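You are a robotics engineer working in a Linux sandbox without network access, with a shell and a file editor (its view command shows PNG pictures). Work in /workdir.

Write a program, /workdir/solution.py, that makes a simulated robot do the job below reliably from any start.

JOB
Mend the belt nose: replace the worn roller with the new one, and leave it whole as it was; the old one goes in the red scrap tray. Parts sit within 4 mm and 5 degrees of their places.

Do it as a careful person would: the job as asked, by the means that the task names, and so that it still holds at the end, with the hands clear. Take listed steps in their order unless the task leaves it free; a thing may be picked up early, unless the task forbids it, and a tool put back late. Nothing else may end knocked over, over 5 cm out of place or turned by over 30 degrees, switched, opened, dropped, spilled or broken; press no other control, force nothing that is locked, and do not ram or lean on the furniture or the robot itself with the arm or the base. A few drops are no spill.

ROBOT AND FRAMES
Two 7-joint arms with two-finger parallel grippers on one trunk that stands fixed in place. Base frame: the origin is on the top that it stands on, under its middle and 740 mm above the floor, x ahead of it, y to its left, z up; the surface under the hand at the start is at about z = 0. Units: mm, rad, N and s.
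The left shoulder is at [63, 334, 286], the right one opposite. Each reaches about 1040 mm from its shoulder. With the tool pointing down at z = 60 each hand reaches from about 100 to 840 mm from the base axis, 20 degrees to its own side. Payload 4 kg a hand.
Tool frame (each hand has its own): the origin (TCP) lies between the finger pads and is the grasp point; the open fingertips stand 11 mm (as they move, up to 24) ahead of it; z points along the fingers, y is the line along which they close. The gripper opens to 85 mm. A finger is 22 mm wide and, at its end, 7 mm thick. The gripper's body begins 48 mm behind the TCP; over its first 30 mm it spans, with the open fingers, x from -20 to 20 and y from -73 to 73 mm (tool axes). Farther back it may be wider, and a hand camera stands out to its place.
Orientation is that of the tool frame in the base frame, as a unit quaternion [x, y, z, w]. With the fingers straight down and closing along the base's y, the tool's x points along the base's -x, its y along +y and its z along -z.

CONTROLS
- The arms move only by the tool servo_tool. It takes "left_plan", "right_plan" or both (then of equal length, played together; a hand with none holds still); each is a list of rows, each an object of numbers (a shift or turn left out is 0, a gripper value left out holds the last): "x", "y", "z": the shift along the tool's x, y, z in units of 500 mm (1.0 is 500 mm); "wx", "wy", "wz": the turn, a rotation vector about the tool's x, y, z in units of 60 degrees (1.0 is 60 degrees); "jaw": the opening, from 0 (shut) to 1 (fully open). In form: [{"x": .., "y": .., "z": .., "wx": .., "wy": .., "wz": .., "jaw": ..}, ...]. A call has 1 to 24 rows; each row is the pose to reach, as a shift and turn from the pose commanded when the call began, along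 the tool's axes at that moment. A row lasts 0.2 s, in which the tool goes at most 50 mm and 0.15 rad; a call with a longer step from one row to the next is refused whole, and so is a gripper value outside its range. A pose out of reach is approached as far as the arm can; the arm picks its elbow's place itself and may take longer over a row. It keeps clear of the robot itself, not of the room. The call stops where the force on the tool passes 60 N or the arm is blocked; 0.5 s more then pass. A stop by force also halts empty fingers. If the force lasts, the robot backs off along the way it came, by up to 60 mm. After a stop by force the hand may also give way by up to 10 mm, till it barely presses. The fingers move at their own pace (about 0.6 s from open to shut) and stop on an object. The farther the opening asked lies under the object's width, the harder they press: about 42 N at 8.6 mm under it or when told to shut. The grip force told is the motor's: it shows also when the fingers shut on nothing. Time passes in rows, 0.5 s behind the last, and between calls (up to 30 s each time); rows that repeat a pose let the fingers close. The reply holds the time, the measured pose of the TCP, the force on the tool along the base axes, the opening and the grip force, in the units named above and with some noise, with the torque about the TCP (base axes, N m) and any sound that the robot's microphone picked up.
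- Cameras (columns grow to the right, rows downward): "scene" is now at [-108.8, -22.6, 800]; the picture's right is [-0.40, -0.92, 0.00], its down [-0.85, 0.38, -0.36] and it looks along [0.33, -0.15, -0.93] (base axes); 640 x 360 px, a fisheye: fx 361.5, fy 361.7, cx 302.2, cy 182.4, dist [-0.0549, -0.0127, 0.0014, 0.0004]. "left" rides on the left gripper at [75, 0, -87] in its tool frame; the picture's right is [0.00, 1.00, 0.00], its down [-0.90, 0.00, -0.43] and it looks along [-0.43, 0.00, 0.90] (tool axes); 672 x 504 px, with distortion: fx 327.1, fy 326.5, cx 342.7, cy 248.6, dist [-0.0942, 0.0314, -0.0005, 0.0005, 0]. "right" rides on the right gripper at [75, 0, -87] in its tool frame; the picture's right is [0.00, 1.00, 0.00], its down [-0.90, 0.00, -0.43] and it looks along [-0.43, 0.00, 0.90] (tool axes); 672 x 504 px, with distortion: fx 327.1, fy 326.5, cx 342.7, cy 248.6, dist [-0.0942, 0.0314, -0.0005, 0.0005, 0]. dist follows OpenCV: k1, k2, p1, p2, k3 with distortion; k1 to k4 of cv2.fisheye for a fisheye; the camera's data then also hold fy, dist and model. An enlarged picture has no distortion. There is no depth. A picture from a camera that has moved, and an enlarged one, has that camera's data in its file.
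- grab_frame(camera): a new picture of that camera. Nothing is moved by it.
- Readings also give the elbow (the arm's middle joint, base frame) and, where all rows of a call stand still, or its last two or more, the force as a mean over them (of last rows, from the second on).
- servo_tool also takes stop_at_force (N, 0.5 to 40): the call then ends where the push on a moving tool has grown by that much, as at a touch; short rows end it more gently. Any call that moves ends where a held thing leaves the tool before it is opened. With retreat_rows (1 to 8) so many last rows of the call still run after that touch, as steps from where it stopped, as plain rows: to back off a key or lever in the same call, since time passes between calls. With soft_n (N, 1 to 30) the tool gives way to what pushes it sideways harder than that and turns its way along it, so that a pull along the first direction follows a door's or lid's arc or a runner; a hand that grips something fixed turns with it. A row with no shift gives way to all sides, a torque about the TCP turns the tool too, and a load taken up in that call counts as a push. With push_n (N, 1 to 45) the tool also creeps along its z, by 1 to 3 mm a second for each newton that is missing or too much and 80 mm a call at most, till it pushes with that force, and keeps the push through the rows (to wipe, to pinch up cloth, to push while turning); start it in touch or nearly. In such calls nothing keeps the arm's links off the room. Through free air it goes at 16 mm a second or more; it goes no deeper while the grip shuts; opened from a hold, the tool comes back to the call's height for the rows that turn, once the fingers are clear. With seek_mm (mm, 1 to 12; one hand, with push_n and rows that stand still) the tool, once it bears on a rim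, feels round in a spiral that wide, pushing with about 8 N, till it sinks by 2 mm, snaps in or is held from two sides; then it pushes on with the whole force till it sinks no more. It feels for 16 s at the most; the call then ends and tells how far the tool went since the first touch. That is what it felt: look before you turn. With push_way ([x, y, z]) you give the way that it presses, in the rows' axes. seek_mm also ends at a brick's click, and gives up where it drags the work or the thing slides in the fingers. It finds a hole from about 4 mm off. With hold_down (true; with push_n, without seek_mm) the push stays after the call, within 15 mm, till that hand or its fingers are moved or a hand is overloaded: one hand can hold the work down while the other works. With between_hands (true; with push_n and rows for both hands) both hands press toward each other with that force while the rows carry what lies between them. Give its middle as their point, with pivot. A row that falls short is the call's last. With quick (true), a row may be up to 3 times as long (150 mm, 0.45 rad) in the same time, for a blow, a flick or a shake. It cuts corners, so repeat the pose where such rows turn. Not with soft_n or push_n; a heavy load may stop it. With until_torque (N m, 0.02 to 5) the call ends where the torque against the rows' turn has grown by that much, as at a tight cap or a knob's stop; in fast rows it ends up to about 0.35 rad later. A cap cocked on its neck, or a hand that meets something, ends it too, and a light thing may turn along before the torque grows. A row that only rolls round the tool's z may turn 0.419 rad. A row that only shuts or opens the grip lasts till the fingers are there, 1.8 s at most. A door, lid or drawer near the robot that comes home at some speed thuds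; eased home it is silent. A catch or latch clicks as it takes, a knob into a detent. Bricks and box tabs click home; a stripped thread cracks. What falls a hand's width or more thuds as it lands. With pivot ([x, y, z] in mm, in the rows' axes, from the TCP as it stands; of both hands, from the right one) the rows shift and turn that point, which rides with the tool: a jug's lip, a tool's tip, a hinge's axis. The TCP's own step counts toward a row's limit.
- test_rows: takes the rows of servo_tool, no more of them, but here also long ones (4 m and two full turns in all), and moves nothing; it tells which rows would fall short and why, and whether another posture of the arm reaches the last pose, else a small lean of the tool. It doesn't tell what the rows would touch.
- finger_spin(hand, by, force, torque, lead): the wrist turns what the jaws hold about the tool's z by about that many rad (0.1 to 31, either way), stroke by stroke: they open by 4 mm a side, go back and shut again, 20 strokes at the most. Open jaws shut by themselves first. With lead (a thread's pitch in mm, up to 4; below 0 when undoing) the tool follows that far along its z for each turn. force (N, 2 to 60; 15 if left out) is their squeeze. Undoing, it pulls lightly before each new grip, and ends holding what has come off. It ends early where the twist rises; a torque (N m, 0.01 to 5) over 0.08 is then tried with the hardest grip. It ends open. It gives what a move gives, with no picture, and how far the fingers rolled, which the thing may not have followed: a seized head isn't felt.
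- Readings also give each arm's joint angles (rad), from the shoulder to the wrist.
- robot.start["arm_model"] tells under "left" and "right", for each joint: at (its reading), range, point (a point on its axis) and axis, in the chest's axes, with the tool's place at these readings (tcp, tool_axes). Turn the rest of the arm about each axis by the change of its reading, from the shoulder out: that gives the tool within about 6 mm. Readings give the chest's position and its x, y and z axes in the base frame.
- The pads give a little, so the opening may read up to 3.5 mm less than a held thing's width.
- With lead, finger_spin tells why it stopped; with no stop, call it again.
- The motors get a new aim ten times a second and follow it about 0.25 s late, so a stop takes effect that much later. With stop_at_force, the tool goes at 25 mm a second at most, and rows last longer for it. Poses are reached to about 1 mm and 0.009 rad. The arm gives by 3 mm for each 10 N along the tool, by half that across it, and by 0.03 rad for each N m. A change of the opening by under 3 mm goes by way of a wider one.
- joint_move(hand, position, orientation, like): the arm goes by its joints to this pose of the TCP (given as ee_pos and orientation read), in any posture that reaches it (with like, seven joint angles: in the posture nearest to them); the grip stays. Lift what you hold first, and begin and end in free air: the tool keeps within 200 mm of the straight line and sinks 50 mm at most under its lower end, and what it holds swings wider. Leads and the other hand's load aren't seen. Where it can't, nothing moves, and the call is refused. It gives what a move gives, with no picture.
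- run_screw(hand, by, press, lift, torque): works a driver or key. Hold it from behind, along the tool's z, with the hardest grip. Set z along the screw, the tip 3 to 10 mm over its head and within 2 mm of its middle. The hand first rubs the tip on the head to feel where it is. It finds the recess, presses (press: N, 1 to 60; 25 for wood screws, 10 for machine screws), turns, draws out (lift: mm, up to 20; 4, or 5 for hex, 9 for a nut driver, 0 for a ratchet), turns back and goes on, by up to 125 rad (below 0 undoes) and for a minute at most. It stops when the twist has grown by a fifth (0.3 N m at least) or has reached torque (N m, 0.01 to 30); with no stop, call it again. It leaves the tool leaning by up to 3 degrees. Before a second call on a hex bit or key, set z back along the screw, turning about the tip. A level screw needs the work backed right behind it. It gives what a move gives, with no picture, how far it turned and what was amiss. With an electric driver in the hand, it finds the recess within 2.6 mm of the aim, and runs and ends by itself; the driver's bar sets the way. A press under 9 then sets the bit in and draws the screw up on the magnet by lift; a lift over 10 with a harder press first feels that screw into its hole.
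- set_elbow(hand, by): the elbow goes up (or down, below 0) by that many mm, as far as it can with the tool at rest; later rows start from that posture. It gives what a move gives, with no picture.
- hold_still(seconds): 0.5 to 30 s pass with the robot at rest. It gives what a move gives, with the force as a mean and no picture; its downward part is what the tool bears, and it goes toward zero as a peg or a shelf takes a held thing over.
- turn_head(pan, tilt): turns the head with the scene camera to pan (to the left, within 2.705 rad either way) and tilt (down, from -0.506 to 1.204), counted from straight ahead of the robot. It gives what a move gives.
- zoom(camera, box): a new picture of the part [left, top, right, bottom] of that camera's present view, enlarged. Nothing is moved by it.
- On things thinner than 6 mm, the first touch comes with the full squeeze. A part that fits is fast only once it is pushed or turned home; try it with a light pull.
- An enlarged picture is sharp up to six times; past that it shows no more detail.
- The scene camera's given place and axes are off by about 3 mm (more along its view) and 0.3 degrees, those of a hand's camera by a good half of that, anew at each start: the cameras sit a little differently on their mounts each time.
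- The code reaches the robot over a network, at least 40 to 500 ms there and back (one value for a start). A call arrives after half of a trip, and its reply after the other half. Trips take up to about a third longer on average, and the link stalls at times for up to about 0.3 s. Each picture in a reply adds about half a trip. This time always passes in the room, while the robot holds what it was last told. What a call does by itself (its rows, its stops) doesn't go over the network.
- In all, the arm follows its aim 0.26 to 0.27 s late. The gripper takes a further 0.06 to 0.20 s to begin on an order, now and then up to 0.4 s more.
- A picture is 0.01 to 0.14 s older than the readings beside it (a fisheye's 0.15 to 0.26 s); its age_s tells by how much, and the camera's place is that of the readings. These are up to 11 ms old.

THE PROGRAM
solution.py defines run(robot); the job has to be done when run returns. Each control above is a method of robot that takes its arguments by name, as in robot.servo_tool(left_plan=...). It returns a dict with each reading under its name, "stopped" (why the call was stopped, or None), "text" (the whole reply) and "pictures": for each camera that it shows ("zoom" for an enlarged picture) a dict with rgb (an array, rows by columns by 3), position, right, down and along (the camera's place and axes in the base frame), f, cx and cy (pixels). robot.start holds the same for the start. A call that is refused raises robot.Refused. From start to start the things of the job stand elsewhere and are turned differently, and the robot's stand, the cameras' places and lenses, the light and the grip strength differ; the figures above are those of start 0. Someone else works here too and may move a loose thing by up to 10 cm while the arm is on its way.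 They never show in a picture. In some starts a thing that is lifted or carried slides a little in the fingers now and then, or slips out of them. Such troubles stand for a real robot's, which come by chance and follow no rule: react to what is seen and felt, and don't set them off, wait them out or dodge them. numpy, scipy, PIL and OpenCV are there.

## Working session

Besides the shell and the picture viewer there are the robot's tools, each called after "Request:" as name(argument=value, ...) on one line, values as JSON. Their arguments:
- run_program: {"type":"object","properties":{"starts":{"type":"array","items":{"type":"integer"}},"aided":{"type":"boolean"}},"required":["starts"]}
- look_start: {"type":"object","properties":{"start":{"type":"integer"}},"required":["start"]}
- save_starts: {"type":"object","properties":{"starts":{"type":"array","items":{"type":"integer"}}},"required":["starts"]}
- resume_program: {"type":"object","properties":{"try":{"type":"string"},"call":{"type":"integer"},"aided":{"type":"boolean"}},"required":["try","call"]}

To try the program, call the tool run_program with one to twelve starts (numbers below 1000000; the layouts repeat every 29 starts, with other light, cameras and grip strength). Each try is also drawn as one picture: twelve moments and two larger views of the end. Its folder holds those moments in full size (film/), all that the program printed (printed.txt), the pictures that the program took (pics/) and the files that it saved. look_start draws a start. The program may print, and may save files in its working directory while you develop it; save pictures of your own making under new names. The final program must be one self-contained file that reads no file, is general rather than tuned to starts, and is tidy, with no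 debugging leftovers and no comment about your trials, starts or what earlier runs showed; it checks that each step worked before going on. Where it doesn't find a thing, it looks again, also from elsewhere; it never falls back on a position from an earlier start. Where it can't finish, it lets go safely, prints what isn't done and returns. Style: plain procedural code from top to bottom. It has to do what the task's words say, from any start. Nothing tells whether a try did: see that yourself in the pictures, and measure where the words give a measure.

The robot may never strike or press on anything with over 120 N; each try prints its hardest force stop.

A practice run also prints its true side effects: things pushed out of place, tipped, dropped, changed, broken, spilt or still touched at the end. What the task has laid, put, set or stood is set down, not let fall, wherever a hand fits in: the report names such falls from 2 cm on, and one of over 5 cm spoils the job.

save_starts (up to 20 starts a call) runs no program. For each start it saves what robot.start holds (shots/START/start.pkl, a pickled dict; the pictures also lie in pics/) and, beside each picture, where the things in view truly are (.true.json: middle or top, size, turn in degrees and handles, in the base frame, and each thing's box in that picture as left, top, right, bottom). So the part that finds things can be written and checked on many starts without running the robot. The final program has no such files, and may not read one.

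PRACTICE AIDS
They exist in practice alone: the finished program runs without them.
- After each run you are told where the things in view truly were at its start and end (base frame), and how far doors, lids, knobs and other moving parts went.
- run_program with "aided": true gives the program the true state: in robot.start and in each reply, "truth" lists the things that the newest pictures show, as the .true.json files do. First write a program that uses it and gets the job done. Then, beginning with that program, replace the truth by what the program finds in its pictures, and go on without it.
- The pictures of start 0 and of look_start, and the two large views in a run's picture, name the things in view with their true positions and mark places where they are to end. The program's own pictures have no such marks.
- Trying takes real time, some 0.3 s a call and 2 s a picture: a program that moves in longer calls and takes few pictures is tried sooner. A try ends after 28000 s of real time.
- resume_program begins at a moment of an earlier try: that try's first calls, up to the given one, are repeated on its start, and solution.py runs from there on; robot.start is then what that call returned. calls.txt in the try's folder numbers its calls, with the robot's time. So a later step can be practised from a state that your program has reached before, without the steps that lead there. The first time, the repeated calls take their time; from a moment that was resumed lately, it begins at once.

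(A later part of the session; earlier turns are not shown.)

```bash
cd /workdir && cat dev/d_see.py
```

```text
# ---------------------------------------------------------------- pictures

def ramp(values, low, high):
    return np.clip((values - low) / (high - low), 0, 1)


def develop(camera, picture):
    """A picture with its camera's pose, freed of its colour cast and split into layers."""
    rgb = picture["rgb"].astype(np.float32) + 1
    if "dist" in picture:
        lit = rgb[(rgb.min(axis=2) > 30) & (rgb.max(axis=2) < 250)]
        tints = lit / lit.mean(axis=1, keepdims=True)
        job.cast[camera] = np.median(tints[np.ptp(tints, axis=1) < 0.25], axis=0)
    red, green, blue = cv2.split(rgb / job.cast[camera])
    light = (red + green + blue) / 3 + 10
    hue, vivid = (green - blue) / np.maximum(red - blue, 1), (red - blue) / (red + 20)
    table = np.median(light[(light < np.percentile(light, 85) / 2 + 20) & (np.abs(vivid) < 0.2)])
    layers = {"light": light / 100,
              "bare": ramp(light / table, 1.75, 1.35) * ramp(np.abs(vivid), 0.3, 0.2),
              "white": ramp(light / table, 1.5, 1.9) * ramp(np.abs(vivid), 0.2, 0.12),
              "warm": (red - green) / 50 * ramp(hue, 0.06, 0.13),
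              "yellow": (np.minimum(green, red) - blue) / 15,
              "red": ramp(vivid, 0.3, 0.5) * ramp(hue, 0.2, 0.12),
              "orange": ramp(vivid, 0.15, 0.35) * ramp(hue, 0.12, 0.2) * ramp(hue, 0.62, 0.5),
              "hollow": ramp(vivid, 0.08, 0.2) * ramp(light / table, 0.7, 0.5),
              "tan": ramp(vivid, 0.08, 0.16) * ramp(hue, 0.5, 0.6) * ramp(light / table, 0.7, 1.0)}
    pose = shift(*picture["position"])
    pose[:3, :3] = np.column_stack([picture[axis] for axis in ("right", "down", "along")])
    return SimpleNamespace(camera=camera, pose=pose, lens=picture, layers=layers, table=table, robot=robot_balls())


def eye(view):
    """The camera's pose, set right by what is known of how it sits on its mount."""
    return view.pose @ job.mounts[view.camera]


def pixels(view, points):
    """Where points, given in the camera's frame, fall in its picture."""
    lens = view.lens
    flat = points[..., :2] / np.maximum(points[..., 2:], 1)
    radius = np.linalg.norm(flat, axis=-1, keepdims=True) + 1e-9
    if lens.get("model") == "fisheye":
        angle = np.arctan(radius)
        flat = flat * angle / radius * np.polyval([*lens["dist"][::-1], 1], angle ** 2)
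    elif "dist" in lens:
        k1, k2, p1, p2, k3 = lens["dist"]
        square = np.minimum(radius, 1.5) ** 2
        flat = flat * (np.polyval([k3, k2, k1, 1], square) + 2 * flat @ [[p2], [p1]]) + square * [p2, p1]
    return flat * [lens["f"], lens.get("fy", lens["f"])] + [lens["cx"], lens["cy"]]


def project(view, points):
    return pixels(view, apply(np.linalg.inv(eye(view)), points))


def look(camera):
    """A new picture of a camera's whole view."""
    job.views[camera] = develop(camera, note(job.robot.grab_frame(camera=camera))["pictures"][camera])
    return job.views[camera]


def close_up(camera, points):
    """An enlarged picture of the place of these points, or None if the camera doesn't face it."""
    view = SimpleNamespace(**vars(job.views[camera]))
    if camera != "scene":
        view.pose = tool(camera) @ job.seats[camera]
    spots, size = project(view, points), np.array(view.layers["light"].shape[::-1])
    half = max(np.ptp(spots, axis=0).max() / 2 * 1.3 + 8, 54)
    middle = (spots.min(axis=0) + spots.max(axis=0)) / 2
    low, high = np.maximum(middle - half, 0), np.minimum(middle + half, size)
    if (high - low < half).any():
        return None
    box = [int(side) for side in (*low, *high)]
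    return develop(camera, note(job.robot.zoom(camera=camera, box=box))["pictures"]["zoom"])


def sample(view, layer, places):
    return cv2.remap(view.layers[layer], places.astype(np.float32), None, cv2.INTER_LINEAR,
                     borderMode=cv2.BORDER_REPLICATE)


def blotted(view, names):
    """A copy of a picture in which these things, as far as they are known, are painted over."""
    layers = {key: layer.copy() for key, layer in view.layers.items()}
    for name in set(names) & set(job.places):
        hull = cv2.convexHull(np.int32(project(view, apply(job.places[name], SHAPES[name].corners)).round()))
        for key, layer in layers.items():
            cv2.fillConvexPoly(layer, hull, {"light": float(view.table) / 100, "bare": 0.5}.get(key, 0))
    return SimpleNamespace(**{**vars(view), "layers": layers})


def scan(view, score, centre, reach, least, period):
    """The few poses on the table that score best, and not under the least.

    The score is made from patch(layer, z, x0, x1, y0, y1): a layer's mean over a level
    rectangle in the frame of the thing sought.
    """
    def patch(layer, z, x0, x1, y0, y1):
        if (layer, z) not in level:
            level[layer, z] = sample(view, layer, project(view, grid + z * UP))
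        if (layer, z) not in turned:
            turned[layer, z] = cv2.warpAffine(level[layer, z], spin, grid.shape[:2], borderMode=cv2.BORDER_REPLICATE)
        means = cv2.blur(turned[layer, z], [2 * int(side / cell / 2) + 1 for side in (x1 - x0, y1 - y0)])
        return np.roll(means, (-round((y0 + y1) / cell / 2), -round((x0 + x1) / cell / 2)), (0, 1))

    cell = 4.0
    middle = int((reach + 170) / cell)
    steps = cell * np.arange(-middle, middle + 1)
    offsets = np.stack([*np.meshgrid(steps, steps), np.zeros((len(steps),) * 2)], axis=-1)
    grid, beyond = offsets + [*centre, 0], np.linalg.norm(offsets, axis=-1) > reach
    level, peaks = {}, []
    for yaw in np.arange(0, period, np.radians(4)):
        turned, spin = {}, cv2.getRotationMatrix2D((middle, middle), np.degrees(yaw), 1)
        scores = np.where(beyond, -np.inf, score(patch))
        for peak in np.argwhere((scores > least) & (scores == cv2.dilate(scores, np.ones((15, 15))))):
            peaks.append((scores[tuple(peak)], placed(*centre, 0, yaw) @ shift(*offsets[tuple(peak)])))
    poses = []
    for value, pose in sorted(peaks, key=lambda peak: -peak[0]):
        if len(poses) < 3 and all(np.linalg.norm(pose[:3, 3] - other[:3, 3]) > 50 for other in poses):
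            poses.append(pose)
            dbg("peak", view.camera, pose[:2, 3], np.degrees(yaw_of(pose)).round(), round(float(value), 2))
    return poses


# ---------------------------------------------------------------- what things look like from above

def contrast(pairs):
    """How much lighter the first of each pair is, on the whole and at the least."""
    steps = np.array([(inside - outside) / (inside + outside) for inside, outside in pairs])
    return steps.mean(axis=0) + steps.min(axis=0)


def like_nose(patch):
    clips = [patch("orange", 72, x - 9, x + 9, -18, 18) for x in (-POST_X, POST_X)]
    return clips[0] * clips[1] * patch("tan", AXLE_Z, -90, 90, -12, 12)


def like_tray(patch):
    (x, y), z = TRAY, TRAY_RIM
    return 2 * patch("red", z, -x, x, -y, y) - patch("red", z, -x - 12, x + 12, -y - 12, y + 12) \
        - patch("bare", z, -x, x, -y, y)


def like_new_roller(patch):
    z = (RADIUS + CRADLE_Z) / 2
    thirds = {x: patch("light", z, x - 39, x + 39, -12, 12) for x in (-78, 0, 78)}
    pairs = [(inside, patch("light", z, x - 39, x + 39, y, y)) for x, inside in thirds.items() for y in (-24, 24)]
    pairs += [(patch("light", z, x - 6, x + 6, -12, 12), patch("light", z, 1.2 * x - 9, 1.2 * x + 9, -15, 15))
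              for x in (-108, 108)]
    return contrast(pairs) - patch("tan", z, -BODY, BODY, -12, 12)


def like_worn_roller(patch):
    z = (RADIUS + AXLE_Z) / 2
    return patch("tan", z, -BODY, BODY, -16, 16) - np.maximum(*(patch("tan", z, -BODY, BODY, y, y) for y in (-28, 28)))


def like_clip(patch):
    return 2 * patch("orange", CAP[3], -24, 24, -10, 10) - patch("orange", CAP[3], -36, 36, -24, 24) - 0.4


def like_cradle(patch):
    (x, y), z = CRADLE, 6
    rims = [patch("bare", z, -x, x, s * (y + 6), s * (y + 6)) + patch("bare", z, s * (x + 6), s * (x + 6), -y, y)
            - patch("bare", z, -x, x, s * (y - 6), s * (y - 6)) - patch("bare", z, s * (x - 6), s * (x - 6), -y, y)
            for s in (-1, 1)]
    return sum(rims) / 4 - patch("bare", z, -x, x, -y, y) / 2


def like_leaflet(patch):
    width, depth, height = LEAFLET
    foot = depth * (1 - 20 / height)
    pairs = [(patch("light", 20, x - 70, x + 70, foot, foot), patch("light", 0, x - 70, x + 70, depth + 4, depth + 20))
             for x in (-140, 0, 140)]
    pairs += [(patch("light", 20, x - 9, x + 9, foot, foot), patch("light", 20, 1.12 * x - 9, 1.12 * x + 9, foot, foot))
              for x in (12 - width, width - 12)]
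    printed = patch("orange", 80, -width, width, depth * 0.7 - 30, depth * 0.7 + 30)
    return contrast(pairs) * ramp(printed, 0, 0.01)


# ---------------------------------------------------------------- fitting outlines

def block(x, y, foot, top, rounding=0.0):
    corners = np.array(list(product((rounding - x, x - rounding), (rounding - y, y - rounding),
                                    (foot + rounding, top - rounding))))
    ways = np.array([way for way in product((-1, 0, 1), repeat=3) if any(way)])
    return (corners[:, None] + rounding * ways / np.linalg.norm(ways, axis=1)[:, None]).reshape(-1, 3)


def ring(x, radius):
    angles = np.radians(np.arange(0, 360, 7.5))
    return np.column_stack([np.full(len(angles), x), radius * np.cos(angles), radius * np.sin(angles)])


def shape_of(parts, edges=None, needed=None, colours=(), core=None, creases=()):
    """A shape is made of convex parts and of loops along which its surface bends sharply.

    Its edges show in one layer of a picture, and they have to bear out its x, y and z by
    the shares needed; the points of its core are filled in other layers.
    """
    return SimpleNamespace(parts=parts, edges=edges, needed=needed, colours=colours, core=core,
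                           creases=list(creases), corners=np.vstack(parts),
                           faces=[np.unique(ConvexHull(part).equations.round(4), axis=0) for part in parts])


DRUM = np.vstack([ring(x * (BODY - 1.5), RADIUS - 0.2) for x in np.linspace(-1, 1, 9)]
                 + [ring(x * BODY, RADIUS - 1.5) for x in (-1, 1)])
DRUM_CORE = np.array([(x, y, 0) for x in np.linspace(6 - BODY, BODY - 6, 30) for y in (-9, 9)])
SHAPES = {
    "nose": shape_of([block(*NOSE, 0, 20)]),
    "cradle": shape_of([block(*CRADLE, 0, 6)]),
    "leaflet": shape_of([np.vstack([block(*LEAFLET[:2], 0, 1), block(LEAFLET[0], 1, 0, LEAFLET[2])])]),
    "tray": shape_of([block(*TRAY, TRAY_FLOOR, TRAY_RIM, 4)], "red", (0.2, 0.35, 0), ["red"],
                     np.array([(x, y, TRAY_RIM - 8) for x in np.linspace(-150, 150, 20) for y in (-38, 38)])),
    WORN: shape_of([DRUM], "yellow", (0, 0.6, 0.55), ["tan"], DRUM_CORE),
    NEW: shape_of([DRUM] + [np.vstack([ring(x * TIP, BEARING), ring(x * (TIP - 8), BEARING)]) for x in (-1, 1)],
                  "light", (0.5, 0.65, 0.5), ["white"], DRUM_CORE,
                  [ring(x * at, radius) for x in (-1, 1)
                   for at, radius in ((BODY - 0.6, RADIUS - 0.6), (TIP - 8, BEARING), (TIP, BEARING))]),
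    **dict.fromkeys(CLIPS, shape_of([np.vstack([block(*CAP[:3], 4), block(*CAP, 1)]), block(*TAB[:2], 10, TAB[3], 3)],
                                    "warm", (0.5, 0.6, 0.6), ["orange", "hollow"],
                                    np.vstack([block(19, 5, 5, 10), block(10, 2, 18, 28)])))}


def in_sight(view, rays):
    """Which points (in the camera's frame) lie in the picture and not behind the robot."""
    spots, balls = pixels(view, rays), carried(np.linalg.inv(eye(view)), view.robot)
    nearest = np.clip(rays @ balls[:, :3].T / (rays ** 2).sum(axis=1)[:, None], 0, 1)[..., None] * rays[:, None]
    return ((spots > 6).all(axis=1) & (spots < np.array(view.layers["light"].shape[::-1]) - 6).all(axis=1)
            & (np.linalg.norm(nearest - balls[:, :3], axis=-1) > balls[:, 3]).all(axis=1))


def outline(view, shape, pose):
    """Points on a shape's edges in a picture, with their pixels and outward directions.

    The pose is in the camera's frame. What the shape itself or the robot hides is left out.
    """
    def flat(points):
        seen = apply(pose, points)
        return np.float32(seen[:, :2] / seen[:, 2:] * view.lens["f"])

    loops = [part[apply(pose, part)[:, 2] > 25] for part in shape.parts + shape.creases]
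    points, ahead = np.zeros((2, 0, 3))
    for loop in (loop[cv2.convexHull(flat(loop), returnPoints=False)[:, 0]] for loop in loops if len(loop) > 3):
        loop = np.vstack([loop, loop[:1]])
        run = np.append(0, np.cumsum(np.linalg.norm(np.diff(flat(loop), axis=0), axis=1)))
        marks = np.arange(0, run[-1] - 1, min(6, run[-1] / 50))
        points, ahead = (np.vstack([old, np.column_stack([np.interp(marks + lead, run, axis) for axis in loop.T])])
                         for old, lead in ((points, 0), (ahead, 1)))
    rays = apply(pose, points)
    spots = pixels(view, rays)
    outward = (pixels(view, apply(pose, ahead)) - spots) @ [[0, -1], [1, 0]]
    shown = in_sight(view, rays)
    for faces in shape.faces:
        rate = (np.linalg.inv(pose)[:3, 3] - points) @ faces[:, :3].T + 1e-9
        crossing = -(points @ faces[:, :3].T + faces[:, 3] + 0.4) / rate
        shown &= np.where(rate < 0, crossing, 0).max(axis=1, initial=0) > np.where(rate > 0, crossing, 1).min(axis=1)
    return points[shown], spots[shown], (outward / np.linalg.norm(outward, axis=1)[:, None])[shown]


def edges_across(view, layer, spots, outward, offsets):
    """For each outline point, how well an edge stands out (0 to 1) at each offset in pixels."""
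    values = sample(view, layer, spots[:, None] + outward[:, None] * offsets[:, None])
    drop = -gaussian_filter1d(values, 2, axis=1, order=1) * 2
    if layer == "light":
        drop, faint = np.maximum(drop, -drop), 0.02
    else:
        drop, faint = np.maximum(drop, 0), 0.05
    return drop / (faint + maximum_filter1d(drop, 13, axis=1))


def moved(values):
    """A pose from three shifts (mm) and three turns (degrees)."""
    return shift(*values[:3]) @ turn(*np.radians(values[3:]))


def measure(views, shape, guess, frame, spread):
    """The pose that lays a shape's outline best on the edges in the pictures.

    It is sought within three spreads (three shifts and three turns, in the frame given) of
    the guess. With it comes, for each of the six, the share of the outline that bears it out.
    """
    def nudged(pose, values):
        return frame @ moved(values) @ np.linalg.inv(frame) @ pose

    loose = np.diag(spread)[np.flatnonzero(spread)]
    best, offsets = np.zeros(len(loose)), np.arange(-120, 120.1, 0.5)
    for reach in (3.0, 1.0, 0.3):
        edges, slopes = np.zeros((0, len(offsets))), np.zeros((0, 6))
        for view in views:
            seen, pose = np.linalg.inv(eye(view)), nudged(guess, best @ loose)
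            points, spots, outward = outline(view, shape, seen @ pose)
            if len(points):
                edges = np.vstack([edges, edges_across(view, shape.edges, spots, outward, offsets)])
                slopes = np.vstack([slopes, np.column_stack(
                    [((project(view, apply(nudged(pose, nudge), points)) - spots) * outward).sum(axis=1) * 100
                     for nudge in np.eye(6) / 100])])
        if len(edges) < 12:
            return guess, np.zeros(6)

        def met(table, steps):
            places = np.clip((slopes @ loose.T @ steps - offsets[0]) * 2, 0, len(offsets) - 1.001)
            whole, rows = places.astype(int), np.arange(len(table))[:, None]
            return table[rows, whole] + (places - whole) * (table[rows, whole + 1] - table[rows, whole])

        def misfit(steps):
            return ((best[:, None] + steps) ** 2).sum(axis=0) - met(table, steps).sum(axis=0)

        table = edges + gaussian_filter1d(edges, 0.4 * reach * np.linalg.norm(slopes @ loose.T, axis=1).mean(), axis=1)
        step = differential_evolution(misfit, [(-reach, reach)] * len(loose), popsize=25, maxiter=60, tol=1e-3, seed=0,
                                      polish=False, x0=0 * best, vectorized=True, updating="deferred").x
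        for axis in np.eye(len(loose)):
            trials = (step * (1 - axis))[:, None] + np.outer(axis, np.append(np.linspace(-reach, reach, 121), step @ axis))
            step = trials[:, np.argmin(misfit(trials))]
        best = best + step
    found = met(maximum_filter1d(edges, 7, axis=1), step[:, None]) > 0.55
    return nudged(guess, best @ loose), (found * np.abs(slopes)).sum(axis=0) / (np.abs(slopes).sum(axis=0) + 5)


def filled(views, shape, pose):
    """The share of a shape's visible core that has its colour."""
    values = []
    for view in views:
        rays = apply(np.linalg.inv(eye(view)) @ pose, shape.core)
        shades = sum(sample(view, layer, pixels(view, rays)[None])[0] for layer in shape.colours)
        values += list(shades[in_sight(view, rays)])
    return np.sum(np.array(values) > 0.2) / (len(values) + 1)


def recognise(views, name, *trials):
    """A thing's exact pose, or None if the pictures don't show it.

    Each trial is a list of guesses and their spread; a later trial has to fit clearly better.
    """
    def fit(guess, spread):
        frame = tool() if name == job.held else placed(*guess[:3, 3], yaw_of(guess))
        pose, support = measure(views, shape, guess, frame, spread)
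        needed, fill = np.sign(spread[:3]) * shape.needed, filled(views, shape, pose)
        return SimpleNamespace(pose=pose, merit=support[:3][needed > 0].mean() + fill / 4,
                               sound=(support[:3] >= needed).all() and fill > 0.6, support=support, fill=fill)

    views, shape = [view for view in views if view], SHAPES[name]
    pose, to_beat = None, 0
    for guesses, spread in trials:
        best = max((fit(guess, spread) for guess in guesses), key=lambda one: one.merit)
        if name == NEW and spread[0]:
            # The drum's end and the bearing's two faces are easily taken for one another.
            best = max((fit(best.pose @ shift(x), np.multiply(spread, (0.25, 1, 0.6, 1, 0.6, 1)))
                        for x in (0, -8, 8, -16, 16)), key=lambda one: one.merit)
        keep("fit " + name, views, name=name, guess=guesses[0], trials=trials, spread=spread, pose=best.pose, support=best.support, fill=best.fill, taken=best.sound and best.merit > to_beat)
        if best.sound and best.merit > to_beat:
            pose, to_beat = best.pose, best.merit + 0.06
        if to_beat > 1.12:
            break
    return pose


def covered(poses, origin, points):
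    """For a clip in each pose: which of the rays from an origin through these points meet it."""
    start = np.einsum("ni,nij->nj", origin - poses[:, :3, 3], poses[:, :3, :3])[:, None]
    way, met = (points - origin) @ poses[:, :3, :3] + 1e-9, False
    for x, y, foot, top in (CAP, TAB):
        ends = (np.array([(-x, -y, foot), (x, y, top)])[:, None, None] - start) / way
        met = met | (ends.min(axis=0).max(axis=-1) < ends.max(axis=0).min(axis=-1))
    return met


def tumbles(views, guess):
    """The few poses of a clip, lying any way near a guess, that best cover its colour in the pictures."""
    def score(poses):
        poses = poses @ shift(z=-CAP[3])
        lowest = (poses[:, 2, :3] @ SHAPES[CLIPS[0]].corners.T).min(axis=1) + poses[:, 2, 3]
        unsteady = np.linalg.norm(np.abs(poses[:, None, 2, :3] + UP) - UP - STEADY, axis=2).min(axis=1)
        return (sum(covered(poses, origin, points) @ votes for origin, points, votes in rays)
                - np.minimum(np.abs(lowest), 8) / 200 - np.minimum(unsteady, 0.25) / 5)

    rough, random, sights, rays = apply(guess, CAP[3] * UP), np.random.default_rng(0), [], []
    for view in views:
        count, _, sizes, middles = cv2.connectedComponentsWithStats(np.uint8(view.layers["orange"] > 0.5))
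        if count > 1 and sizes[1:, 4].max() > 500:
            sights.append((view, middles[1 + np.argmax(sizes[1:, 4])]))
    if not sights:
        return [guess]
    middles = [least_squares(lambda point: np.concatenate(
        [(point - rough) * [0.1, 0.1, hold]] + [project(view, point) - spot for view, spot in sights]), rough).x
        for hold in (20, 0.1)]
    for view, _ in sights:
        points = middles[1] + np.array(list(product(np.arange(-42, 43, 2.4), repeat=2))) @ eye(view)[:3, :2].T
        orange, hollow, bare = (sample(view, layer, project(view, points)[None])[0] for layer in ("orange", "hollow", "bare"))
        votes = orange + (1 - orange) * (0.3 * hollow - (1 - hollow) * (0.3 + 0.7 * bare))
        votes *= in_sight(view, apply(np.linalg.inv(eye(view)), points))
        rays.append((eye(view)[:3, 3], points, votes / 250))
    poses = np.array([shift(*middle) @ turn(z=yaw) @ turn(y=pitch) @ turn(x=roll)
                      for middle in middles for yaw in np.radians(np.arange(0, 360, 15))
                      for pitch in np.radians([0, -30, 30, -65, 65]) for roll in np.radians([0, 50, 101, 140, 180])])
    for count, size in ((24, 5), (16, 4), (12, 3), (8, 2), (6, 1.5), (6, 1)):
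        kept = []
        for pose in poses[np.argsort(-score(poses))]:
            if len(kept) < count and all(np.abs(pose[:3, 2] - other[:3, 2]).max() > size / 20 for other in kept):
                kept.append(pose)
        poses = np.array(kept + [pose @ moved(random.normal(size=6) * size * [0.5, 0.5, 0.5, 1.5, 1.5, 1.5])
                                 for pose in kept for _ in range(25)])
    dbg("tumbles", middles, len(rays), score(np.array(kept)) * 100, np.degrees(np.arccos(np.array(kept)[:, 2, 2].clip(-1, 1))))
    return [pose @ shift(z=-CAP[3]) for pose in kept[:4]]


def settled(pose):
    """The nearest pose in which a clip stands or lies squarely."""
    rest = max((rest for rest, _ in rests(CLIPS[0])), key=lambda rest: rest[2, :3] @ pose[2, :3])
    rest = turn(z=yaw_of(pose) - yaw_of(rest)) @ rest
    x, y, z = apply(pose, CAP[3] * UP) - apply(rest, CAP[3] * UP)
    return shift(x, y, max(z, 0)) @ rest


def calibrate(sightings):
    """Place the nose, and the cameras on their mounts, so that all sightings of the seated clips agree."""
    def unpack(values):
        return (first @ moved([*values[:2] * 10, 0, 0, 0, values[2] * 3]),
                {"scene": moved(values[3:9] * [3, 3, 5, 0.3, 0.3, 0.3]),
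                 job.hand: moved(values[9:] * [1.7, 1.7, 2.8, 0.17, 0.17, 0.17])})

    def misfit(values):
        nose, mounts = unpack(values)
        return np.concatenate([values] + [
            (pixels(view, apply(np.linalg.inv(view.pose @ mounts[view.camera]) @ nose @ POSTS[name], corners))
             - pixels(view, apply(seen, corners))).ravel() / 3 for view, name, seen in sightings])

    first, corners = job.places["nose"], SHAPES[CLIPS[0]].corners[::17]
    job.places["nose"], mounts = unpack(least_squares(misfit, np.zeros(15), loss="soft_l1").x)
    job.mounts.update(mounts)
    dbg("cal", job.places["nose"][:2, 3], np.degrees(yaw_of(job.places["nose"])).round(2), *[six(m) for m in mounts.values()])
```

```bash
cd /workdir && cat dev/c_move.py dev/e_grip.py
```

```text
# ---------------------------------------------------------------- moving

def note(reply):
    job.reading = {**job.reading, **reply}
    track(reply)
    job.sounds += [line for line in reply["text"].splitlines() if line.startswith("heard")]
    return reply


def heard(sound):
    return any(sound in line for line in job.sounds)


def tool(hand=None):
    hand = hand or job.hand
    pose = shift(*job.reading[hand + "_ee_pos"])
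    pose[:3, :3] = Rotation.from_quat(job.reading[hand + "_orientation"]).as_matrix()
    return pose


def at(pose, within):
    return (np.array(gap(tool(), pose)) < (within, 0.15)).all()


def opening():
    return job.reading[job.hand + "_gripper_width"]


def holding():
    return abs(opening() - job.kind.width) < 4


def plan(origin, poses, jaw=None):
    """Poses as the rows that the robot takes."""
    rows, spin = [], np.zeros(3)
    for local in np.linalg.inv(origin) @ np.array(poses):
        short = Rotation.from_matrix(local[:3, :3]).as_rotvec()
        long = short * (1 - 2 * np.pi / max(np.linalg.norm(short), 1e-9))
        spin = min(short, long, key=lambda way: np.linalg.norm(way - spin))
        values = np.append(local[:3, 3] / 500, spin / np.radians(60)).tolist()
        rows.append(dict(zip(("x", "y", "z", "wx", "wy", "wz"), values)) | ({"jaw": jaw / 85} if jaw else {}))
    return {job.hand + "_plan": rows}


def in_reach(way):
    """Ask the robot whether its arm can follow these poses; the first that it can't is avoided from then on."""
    poses = way[::-int(np.ceil(len(way) / 24))][::-1]
    short = re.search(r"fall short: row (\d+)", job.robot.test_rows(**plan(tool(), poses))["text"])
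    if short:
        dbg("SHORT", job.robot.test_rows(**plan(tool(), poses))["text"])
        job.balks.append(poses[int(short[1]) - 1])
    return not short


def play(way, jaw=None, **options):
    """Run through the poses and come to rest. True if the robot stopped early or fell behind."""
    origin, way, stopped = tool(), list(way) + [way[-1]] * 2, False
    while way and not stopped:
        poses, way = way[:24], way[24:]
        reply = note(job.robot.servo_tool(**plan(origin, poses, jaw), **options))
        origin = poses[-1]
        stopped = bool(reply["stopped"]) or not at(origin, 12)
        log(origin, options)
    if stopped:
        note(job.robot.hold_still(seconds=0.5))
    if job.held and not holding():
        raise Lost
    return stopped


def move(goal, step=20.0, **options):
    return play(straight(tool(), goal, step, step / 200), **options)


def feel_to(goal, force, step=4.0):
    """Creep to a pose. True if something was touched on the way."""
    return move(goal, step, stop_at_force=force)


def set_jaw(width):
    note(job.robot.servo_tool(**{job.hand + "_plan": [{"jaw": width / 85}]}))
    log(tool(), {"jaw": width})


def travel(goal, jaw=None):
    """Go to a pose by a clear way, setting the fingers' opening on the way."""
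    for _ in range(4):
        cost, way = route(goal, moving_balls(jaw or 0))
        if cost > 40:
            break
        if in_reach(way):
            if not play(way, jaw):
                return
            job.balks.append(tool())
            feel_to(shift(z=40) @ tool(), 10)
    raise Blocked("there is no clear way for the hand")


# ---------------------------------------------------------------- choosing grips and spots

def family(width, gape, grips, extra=0.0, final=False):
    """Grips (the tool's pose in the part's frame) on one width, and what each is worth avoiding.

    Only a final grip may take a part to its goal; the others serve to get it out of a corner.
    """
    poses, costs = (np.array(column) for column in zip(*grips))
    return SimpleNamespace(width=width, gape=gape, grips=poses, extra=costs + extra, final=final,
                           balls=np.vstack([hand_balls(gape), hand_balls(width)[hand_balls(width)[:, 2] > 10]]))


def drum_grips(places):
    return [(shift(x) @ FINGERS_DOWN @ turn(y=lean) @ shift(z=-depth), (lean / 0.6) ** 2 + (depth / 8) ** 2 + abs(x) / 5)
            for lean in np.radians(np.arange(-36, 37, 4)) for depth in (3, 7, 11, 15, 18) for x in places]


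def tab_grips(yaw, width, depths):
    """Grips on a clip's tab, with the fingertips just clear of its cap."""
    return [(turn(z=yaw + flip) @ shift(depth * np.sin(lean), 0, TAB[2] + 2 + 11 * abs(np.sin(lean)))
             @ FINGERS_DOWN @ turn(y=lean) @ shift(z=-fingertip(width)), abs(lean) + (5 - depth) / 8)
            for lean in np.radians(np.arange(-88, 89, 4)) for depth in depths for flip in (0, np.pi)]


def body_grips(middle, width):
    """Grips from all sides on a clip's whole width along the y of a frame in its middle."""
    return [(middle @ flip @ turn(y=lean) @ shift(z=depth - fingertip(width)), (5 - depth) / 5)
            for lean in np.radians(np.arange(0, 360, 6)) for depth in (-3, 1, 5) for flip in (np.eye(4), HALF_TURN)]


def holds(name):
    """The families of grips on a part, the usual one first."""
    if name in ROLLERS:
        return [family(2 * RADIUS, 48, drum_grips((0, -20, 20)), final=True),
                family(2 * RADIUS, 43, drum_grips((0, -20, 20)), 2, final=True),
                family(2 * RADIUS, 43, drum_grips((-70, -45, 45, 70)))]
    return [family(2 * TAB[1], 36, tab_grips(0, 2 * TAB[1], [5]), final=True),
            family(2 * TAB[1], 23, tab_grips(0, 2 * TAB[1], [5]), 2, final=True),
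            family(2 * TAB[0], 42, tab_grips(np.pi / 2, 2 * TAB[0], (5, 0, -5))),
            family(2 * CAP[0], 61, body_grips(placed(0, 0, CAP[3] / 2, np.pi / 2), 2 * CAP[0]), 1),
            family(2 * CAP[1], 33, body_grips(shift(z=CAP[3] / 2), 2 * CAP[1]), 1),
            family(TAB[3], 46, body_grips(shift(z=TAB[3] / 2) @ turn(x=np.pi / 2), TAB[3]), 2)]


def likenesses(name):
    """Turns that leave a part looking the same, and what each is worth avoiding."""
    if name in CLIPS:
        return [np.eye(4), HALF_TURN], [0, 3]
    return zip(*[(flip @ turn(x=roll), (roll / 0.5) ** 2)
                 for roll in np.radians(np.arange(-28, 29, 4)) for flip in (np.eye(4), HALF_TURN)])


def rests(name):
    """The ways to set a part down on the table, and what each is worth avoiding."""
    if name in ROLLERS:
        return [(shift(z=RADIUS), 0)]
    return [(shift(), 0), (ON_ITS_SIDE, 9), (ON_ITS_SIDE @ HALF_TURN, 9), (ON_ITS_HEAD, 22)]


def reaches(name, pose, grips, balls):
    """For each grip and likeness: the part's pose, the cost of holding it there, the wrist's roll."""
    turns, extra = (np.array(column) for column in likenesses(name))
    tools = (pose @ turns @ np.array(grips)[:, None]).reshape(-1, 4, 4)
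    cost, roll = strain_at_grip(tools, balls, name), posture(tools)[3][2]
    return pose @ turns, cost.reshape(len(grips), -1) + extra, roll.reshape(len(grips), -1)


def in_the_open(tools, balls):
    """The cost of these poses of the tool over a bare table."""
    lowest = (tools[:, 2, :3] @ balls[:, :3].T + tools[:, 2, 3:] - balls[:, 3]).min(axis=1)
    return over(2 - lowest, 1) + (np.arccos(np.clip(-tools[:, 2, 2], -1, 1)) / 0.8) ** 4


def resting(ways, kind):
    """For each grip of a family, the cost of setting the part down in the best of these ways."""
    return np.min([in_the_open(rest @ kind.grips, kind.balls) + extra for rest, extra in ways], axis=0)


def plan_grip(name, goal):
    """The best hold on a part, for taking it straight to its goal or else for setting it down somewhere better."""
    options = []
    for kind in holds(name):
        poses, here, roll = reaches(name, job.places[name], kind.grips, kind.balls)
        here = here + kind.extra[:, None] + (roll / 6) ** 2
        onward = {False: 6 + resting(rests(name), kind)[:, None]}
        if kind.final:
            _, there, end_roll = reaches(name, goal, kind.grips, kind.balls)
            onward[True] = (there[:, None] + ((roll[:, :, None] - end_roll[:, None]) / 2.5) ** 2).min(axis=2)
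        for direct, cost in onward.items():
            grip, likeness = np.unravel_index(np.argmin(here + cost), here.shape)
            options.append(SimpleNamespace(cost=(here + cost).min(), direct=direct, kind=kind,
                                           pose=poses[likeness], grip=kind.grips[grip]))
    best = min(options, key=lambda option: option.cost)
    dbg('grip', name, 'direct' if best.direct else 'DETOUR', best.kind.width, best.kind.gape, 'at', best.grip[:3, 3], 'dir', (best.grip[:3, 2] * 10).round(), 'lean', np.degrees(np.arccos(-(best.pose @ best.grip)[2, 2].clip(-1, 1))).round(), 'all', np.array([o.cost for o in options]).clip(0, 99), best.cost.round(2))
    if best.cost > 70:
        raise GiveUp(f"the hand can't get at the {name}")
    return best


def plan_release(goal):
    """The goal of the held part, turned the way that suits the grip."""
    poses, cost, roll = reaches(job.held, goal, [job.grip], job.kind.balls)
    return poses[np.argmin(cost + ((roll - posture(tool()[None])[3][2]) / 2.5) ** 2)]


def next_grip(rest, goal):
    """The grip that will take the held part on from a rest: to its goal, or else into a better rest."""
    kinds, options = holds(job.held), []
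    better = [(other, extra) for other, extra in rests(job.held) if other[2, 2] > rest[2, 2] + 0.1]
    for kind in kinds if better else kinds[:1]:
        onward = (resting(better, kind) if better
                  else reaches(job.held, goal, kind.grips, kind.balls)[1].min(axis=1))
        cost = kind.extra + onward + in_the_open(rest @ kind.grips, kind.balls)
        options.append((cost.min(), kind.grips[np.argmin(cost)], kind.balls))
    return min(options, key=lambda option: option[0])[1:]


def bare_spots(taken):
    """Level poses for the held part on the bare table, away from the spots taken, and their costs.

    A good spot is near and roomy, and lies ahead of the arm on its own side of the trunk.
    """
    here, yaws = part()[:2, 3], np.radians(np.arange(0, 360, 20))
    grid = np.stack(np.meshgrid(*(at + np.arange(-600, 601, 10) for at in here), [0]), axis=-1)[:, :, 0]
    bare = sample(job.survey, "bare", project(job.survey, grid)) > 0.5
    room = np.min([distance_to(solid, grid + 10 * UP) for solid in solids() + [(t, 0, 40) for t in taken]], axis=0)
    tight = over(65 - room, 12) + 100 * (cv2.distanceTransform(np.uint8(bare), cv2.DIST_L2, 3) < 4)
    along = np.linspace(-BODY, BODY, 7) / 10 if job.held in ROLLERS else [0]
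    cost = np.array([np.max([np.roll(tight, (-round(k * np.sin(yaw)), -round(k * np.cos(yaw))), (0, 1)) for k in along], axis=0)
                     for yaw in yaws]) + np.linalg.norm(grid[..., :2] - here, axis=-1) / 100
    cost += over(job.shoulder[0] - grid[..., 0], 60) + over(60 - grid[..., 1] * np.sign(job.shoulder[1]), 30)
    grid, cost = grid[14:-14:2, 14:-14:2], cost[:, 14:-14:2, 14:-14:2]
    best = np.unravel_index(np.argsort(cost, axis=None)[:12000], cost.shape)
    return np.array([placed(*grid[row, column], yaws[k]) for k, row, column in zip(*best)]), cost[best]


def parking(goal, taken):
    """A pose in which to set the held part down, so that it can be taken on from there to its goal."""
    spots, away = bare_spots(taken)
    options = [(80, None)]
    for rest, extra in rests(job.held):
        if extra + in_the_open((rest @ job.grip)[None], job.kind.balls)[0] > min(total for total, _ in options):
            continue
        poses, (grip, balls) = spots @ rest, next_grip(rest, goal)
        twist = posture(poses @ job.grip)[3][2] - posture(tool()[None])[3][2]
        cost = extra + away + (twist / 1.5) ** 2
        likely = np.argsort(cost + stretch(poses @ job.grip) + 2 * stretch(poses @ grip))[:3000]
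        poses, cost = poses[likely], cost[likely]
        cost += strain_at_grip(poses @ job.grip, job.kind.balls) + 2 * strain_at_grip(poses @ grip, balls)
        for _ in range(4):
            if cost.min() >= min(total for total, _ in options):
                break
            pose = poses[np.argmin(cost)]
            options.append((cost.min() + route(shift(z=45) @ pose @ job.grip, moving_balls(), 0)[0], pose))
            dbg("park", pose[:3, 3], np.degrees(yaw_of(pose)).round(), cost.min().round(2), options[-1][0].round(2))
            cost[np.linalg.norm(poses[:, :3, 3] - pose[:3, 3], axis=1) < 80] = np.inf
    spot = min(options, key=lambda option: option[0])[1]
    if spot is None:
        raise GiveUp(f"there is no room to set the {job.held} down")
    return spot
```

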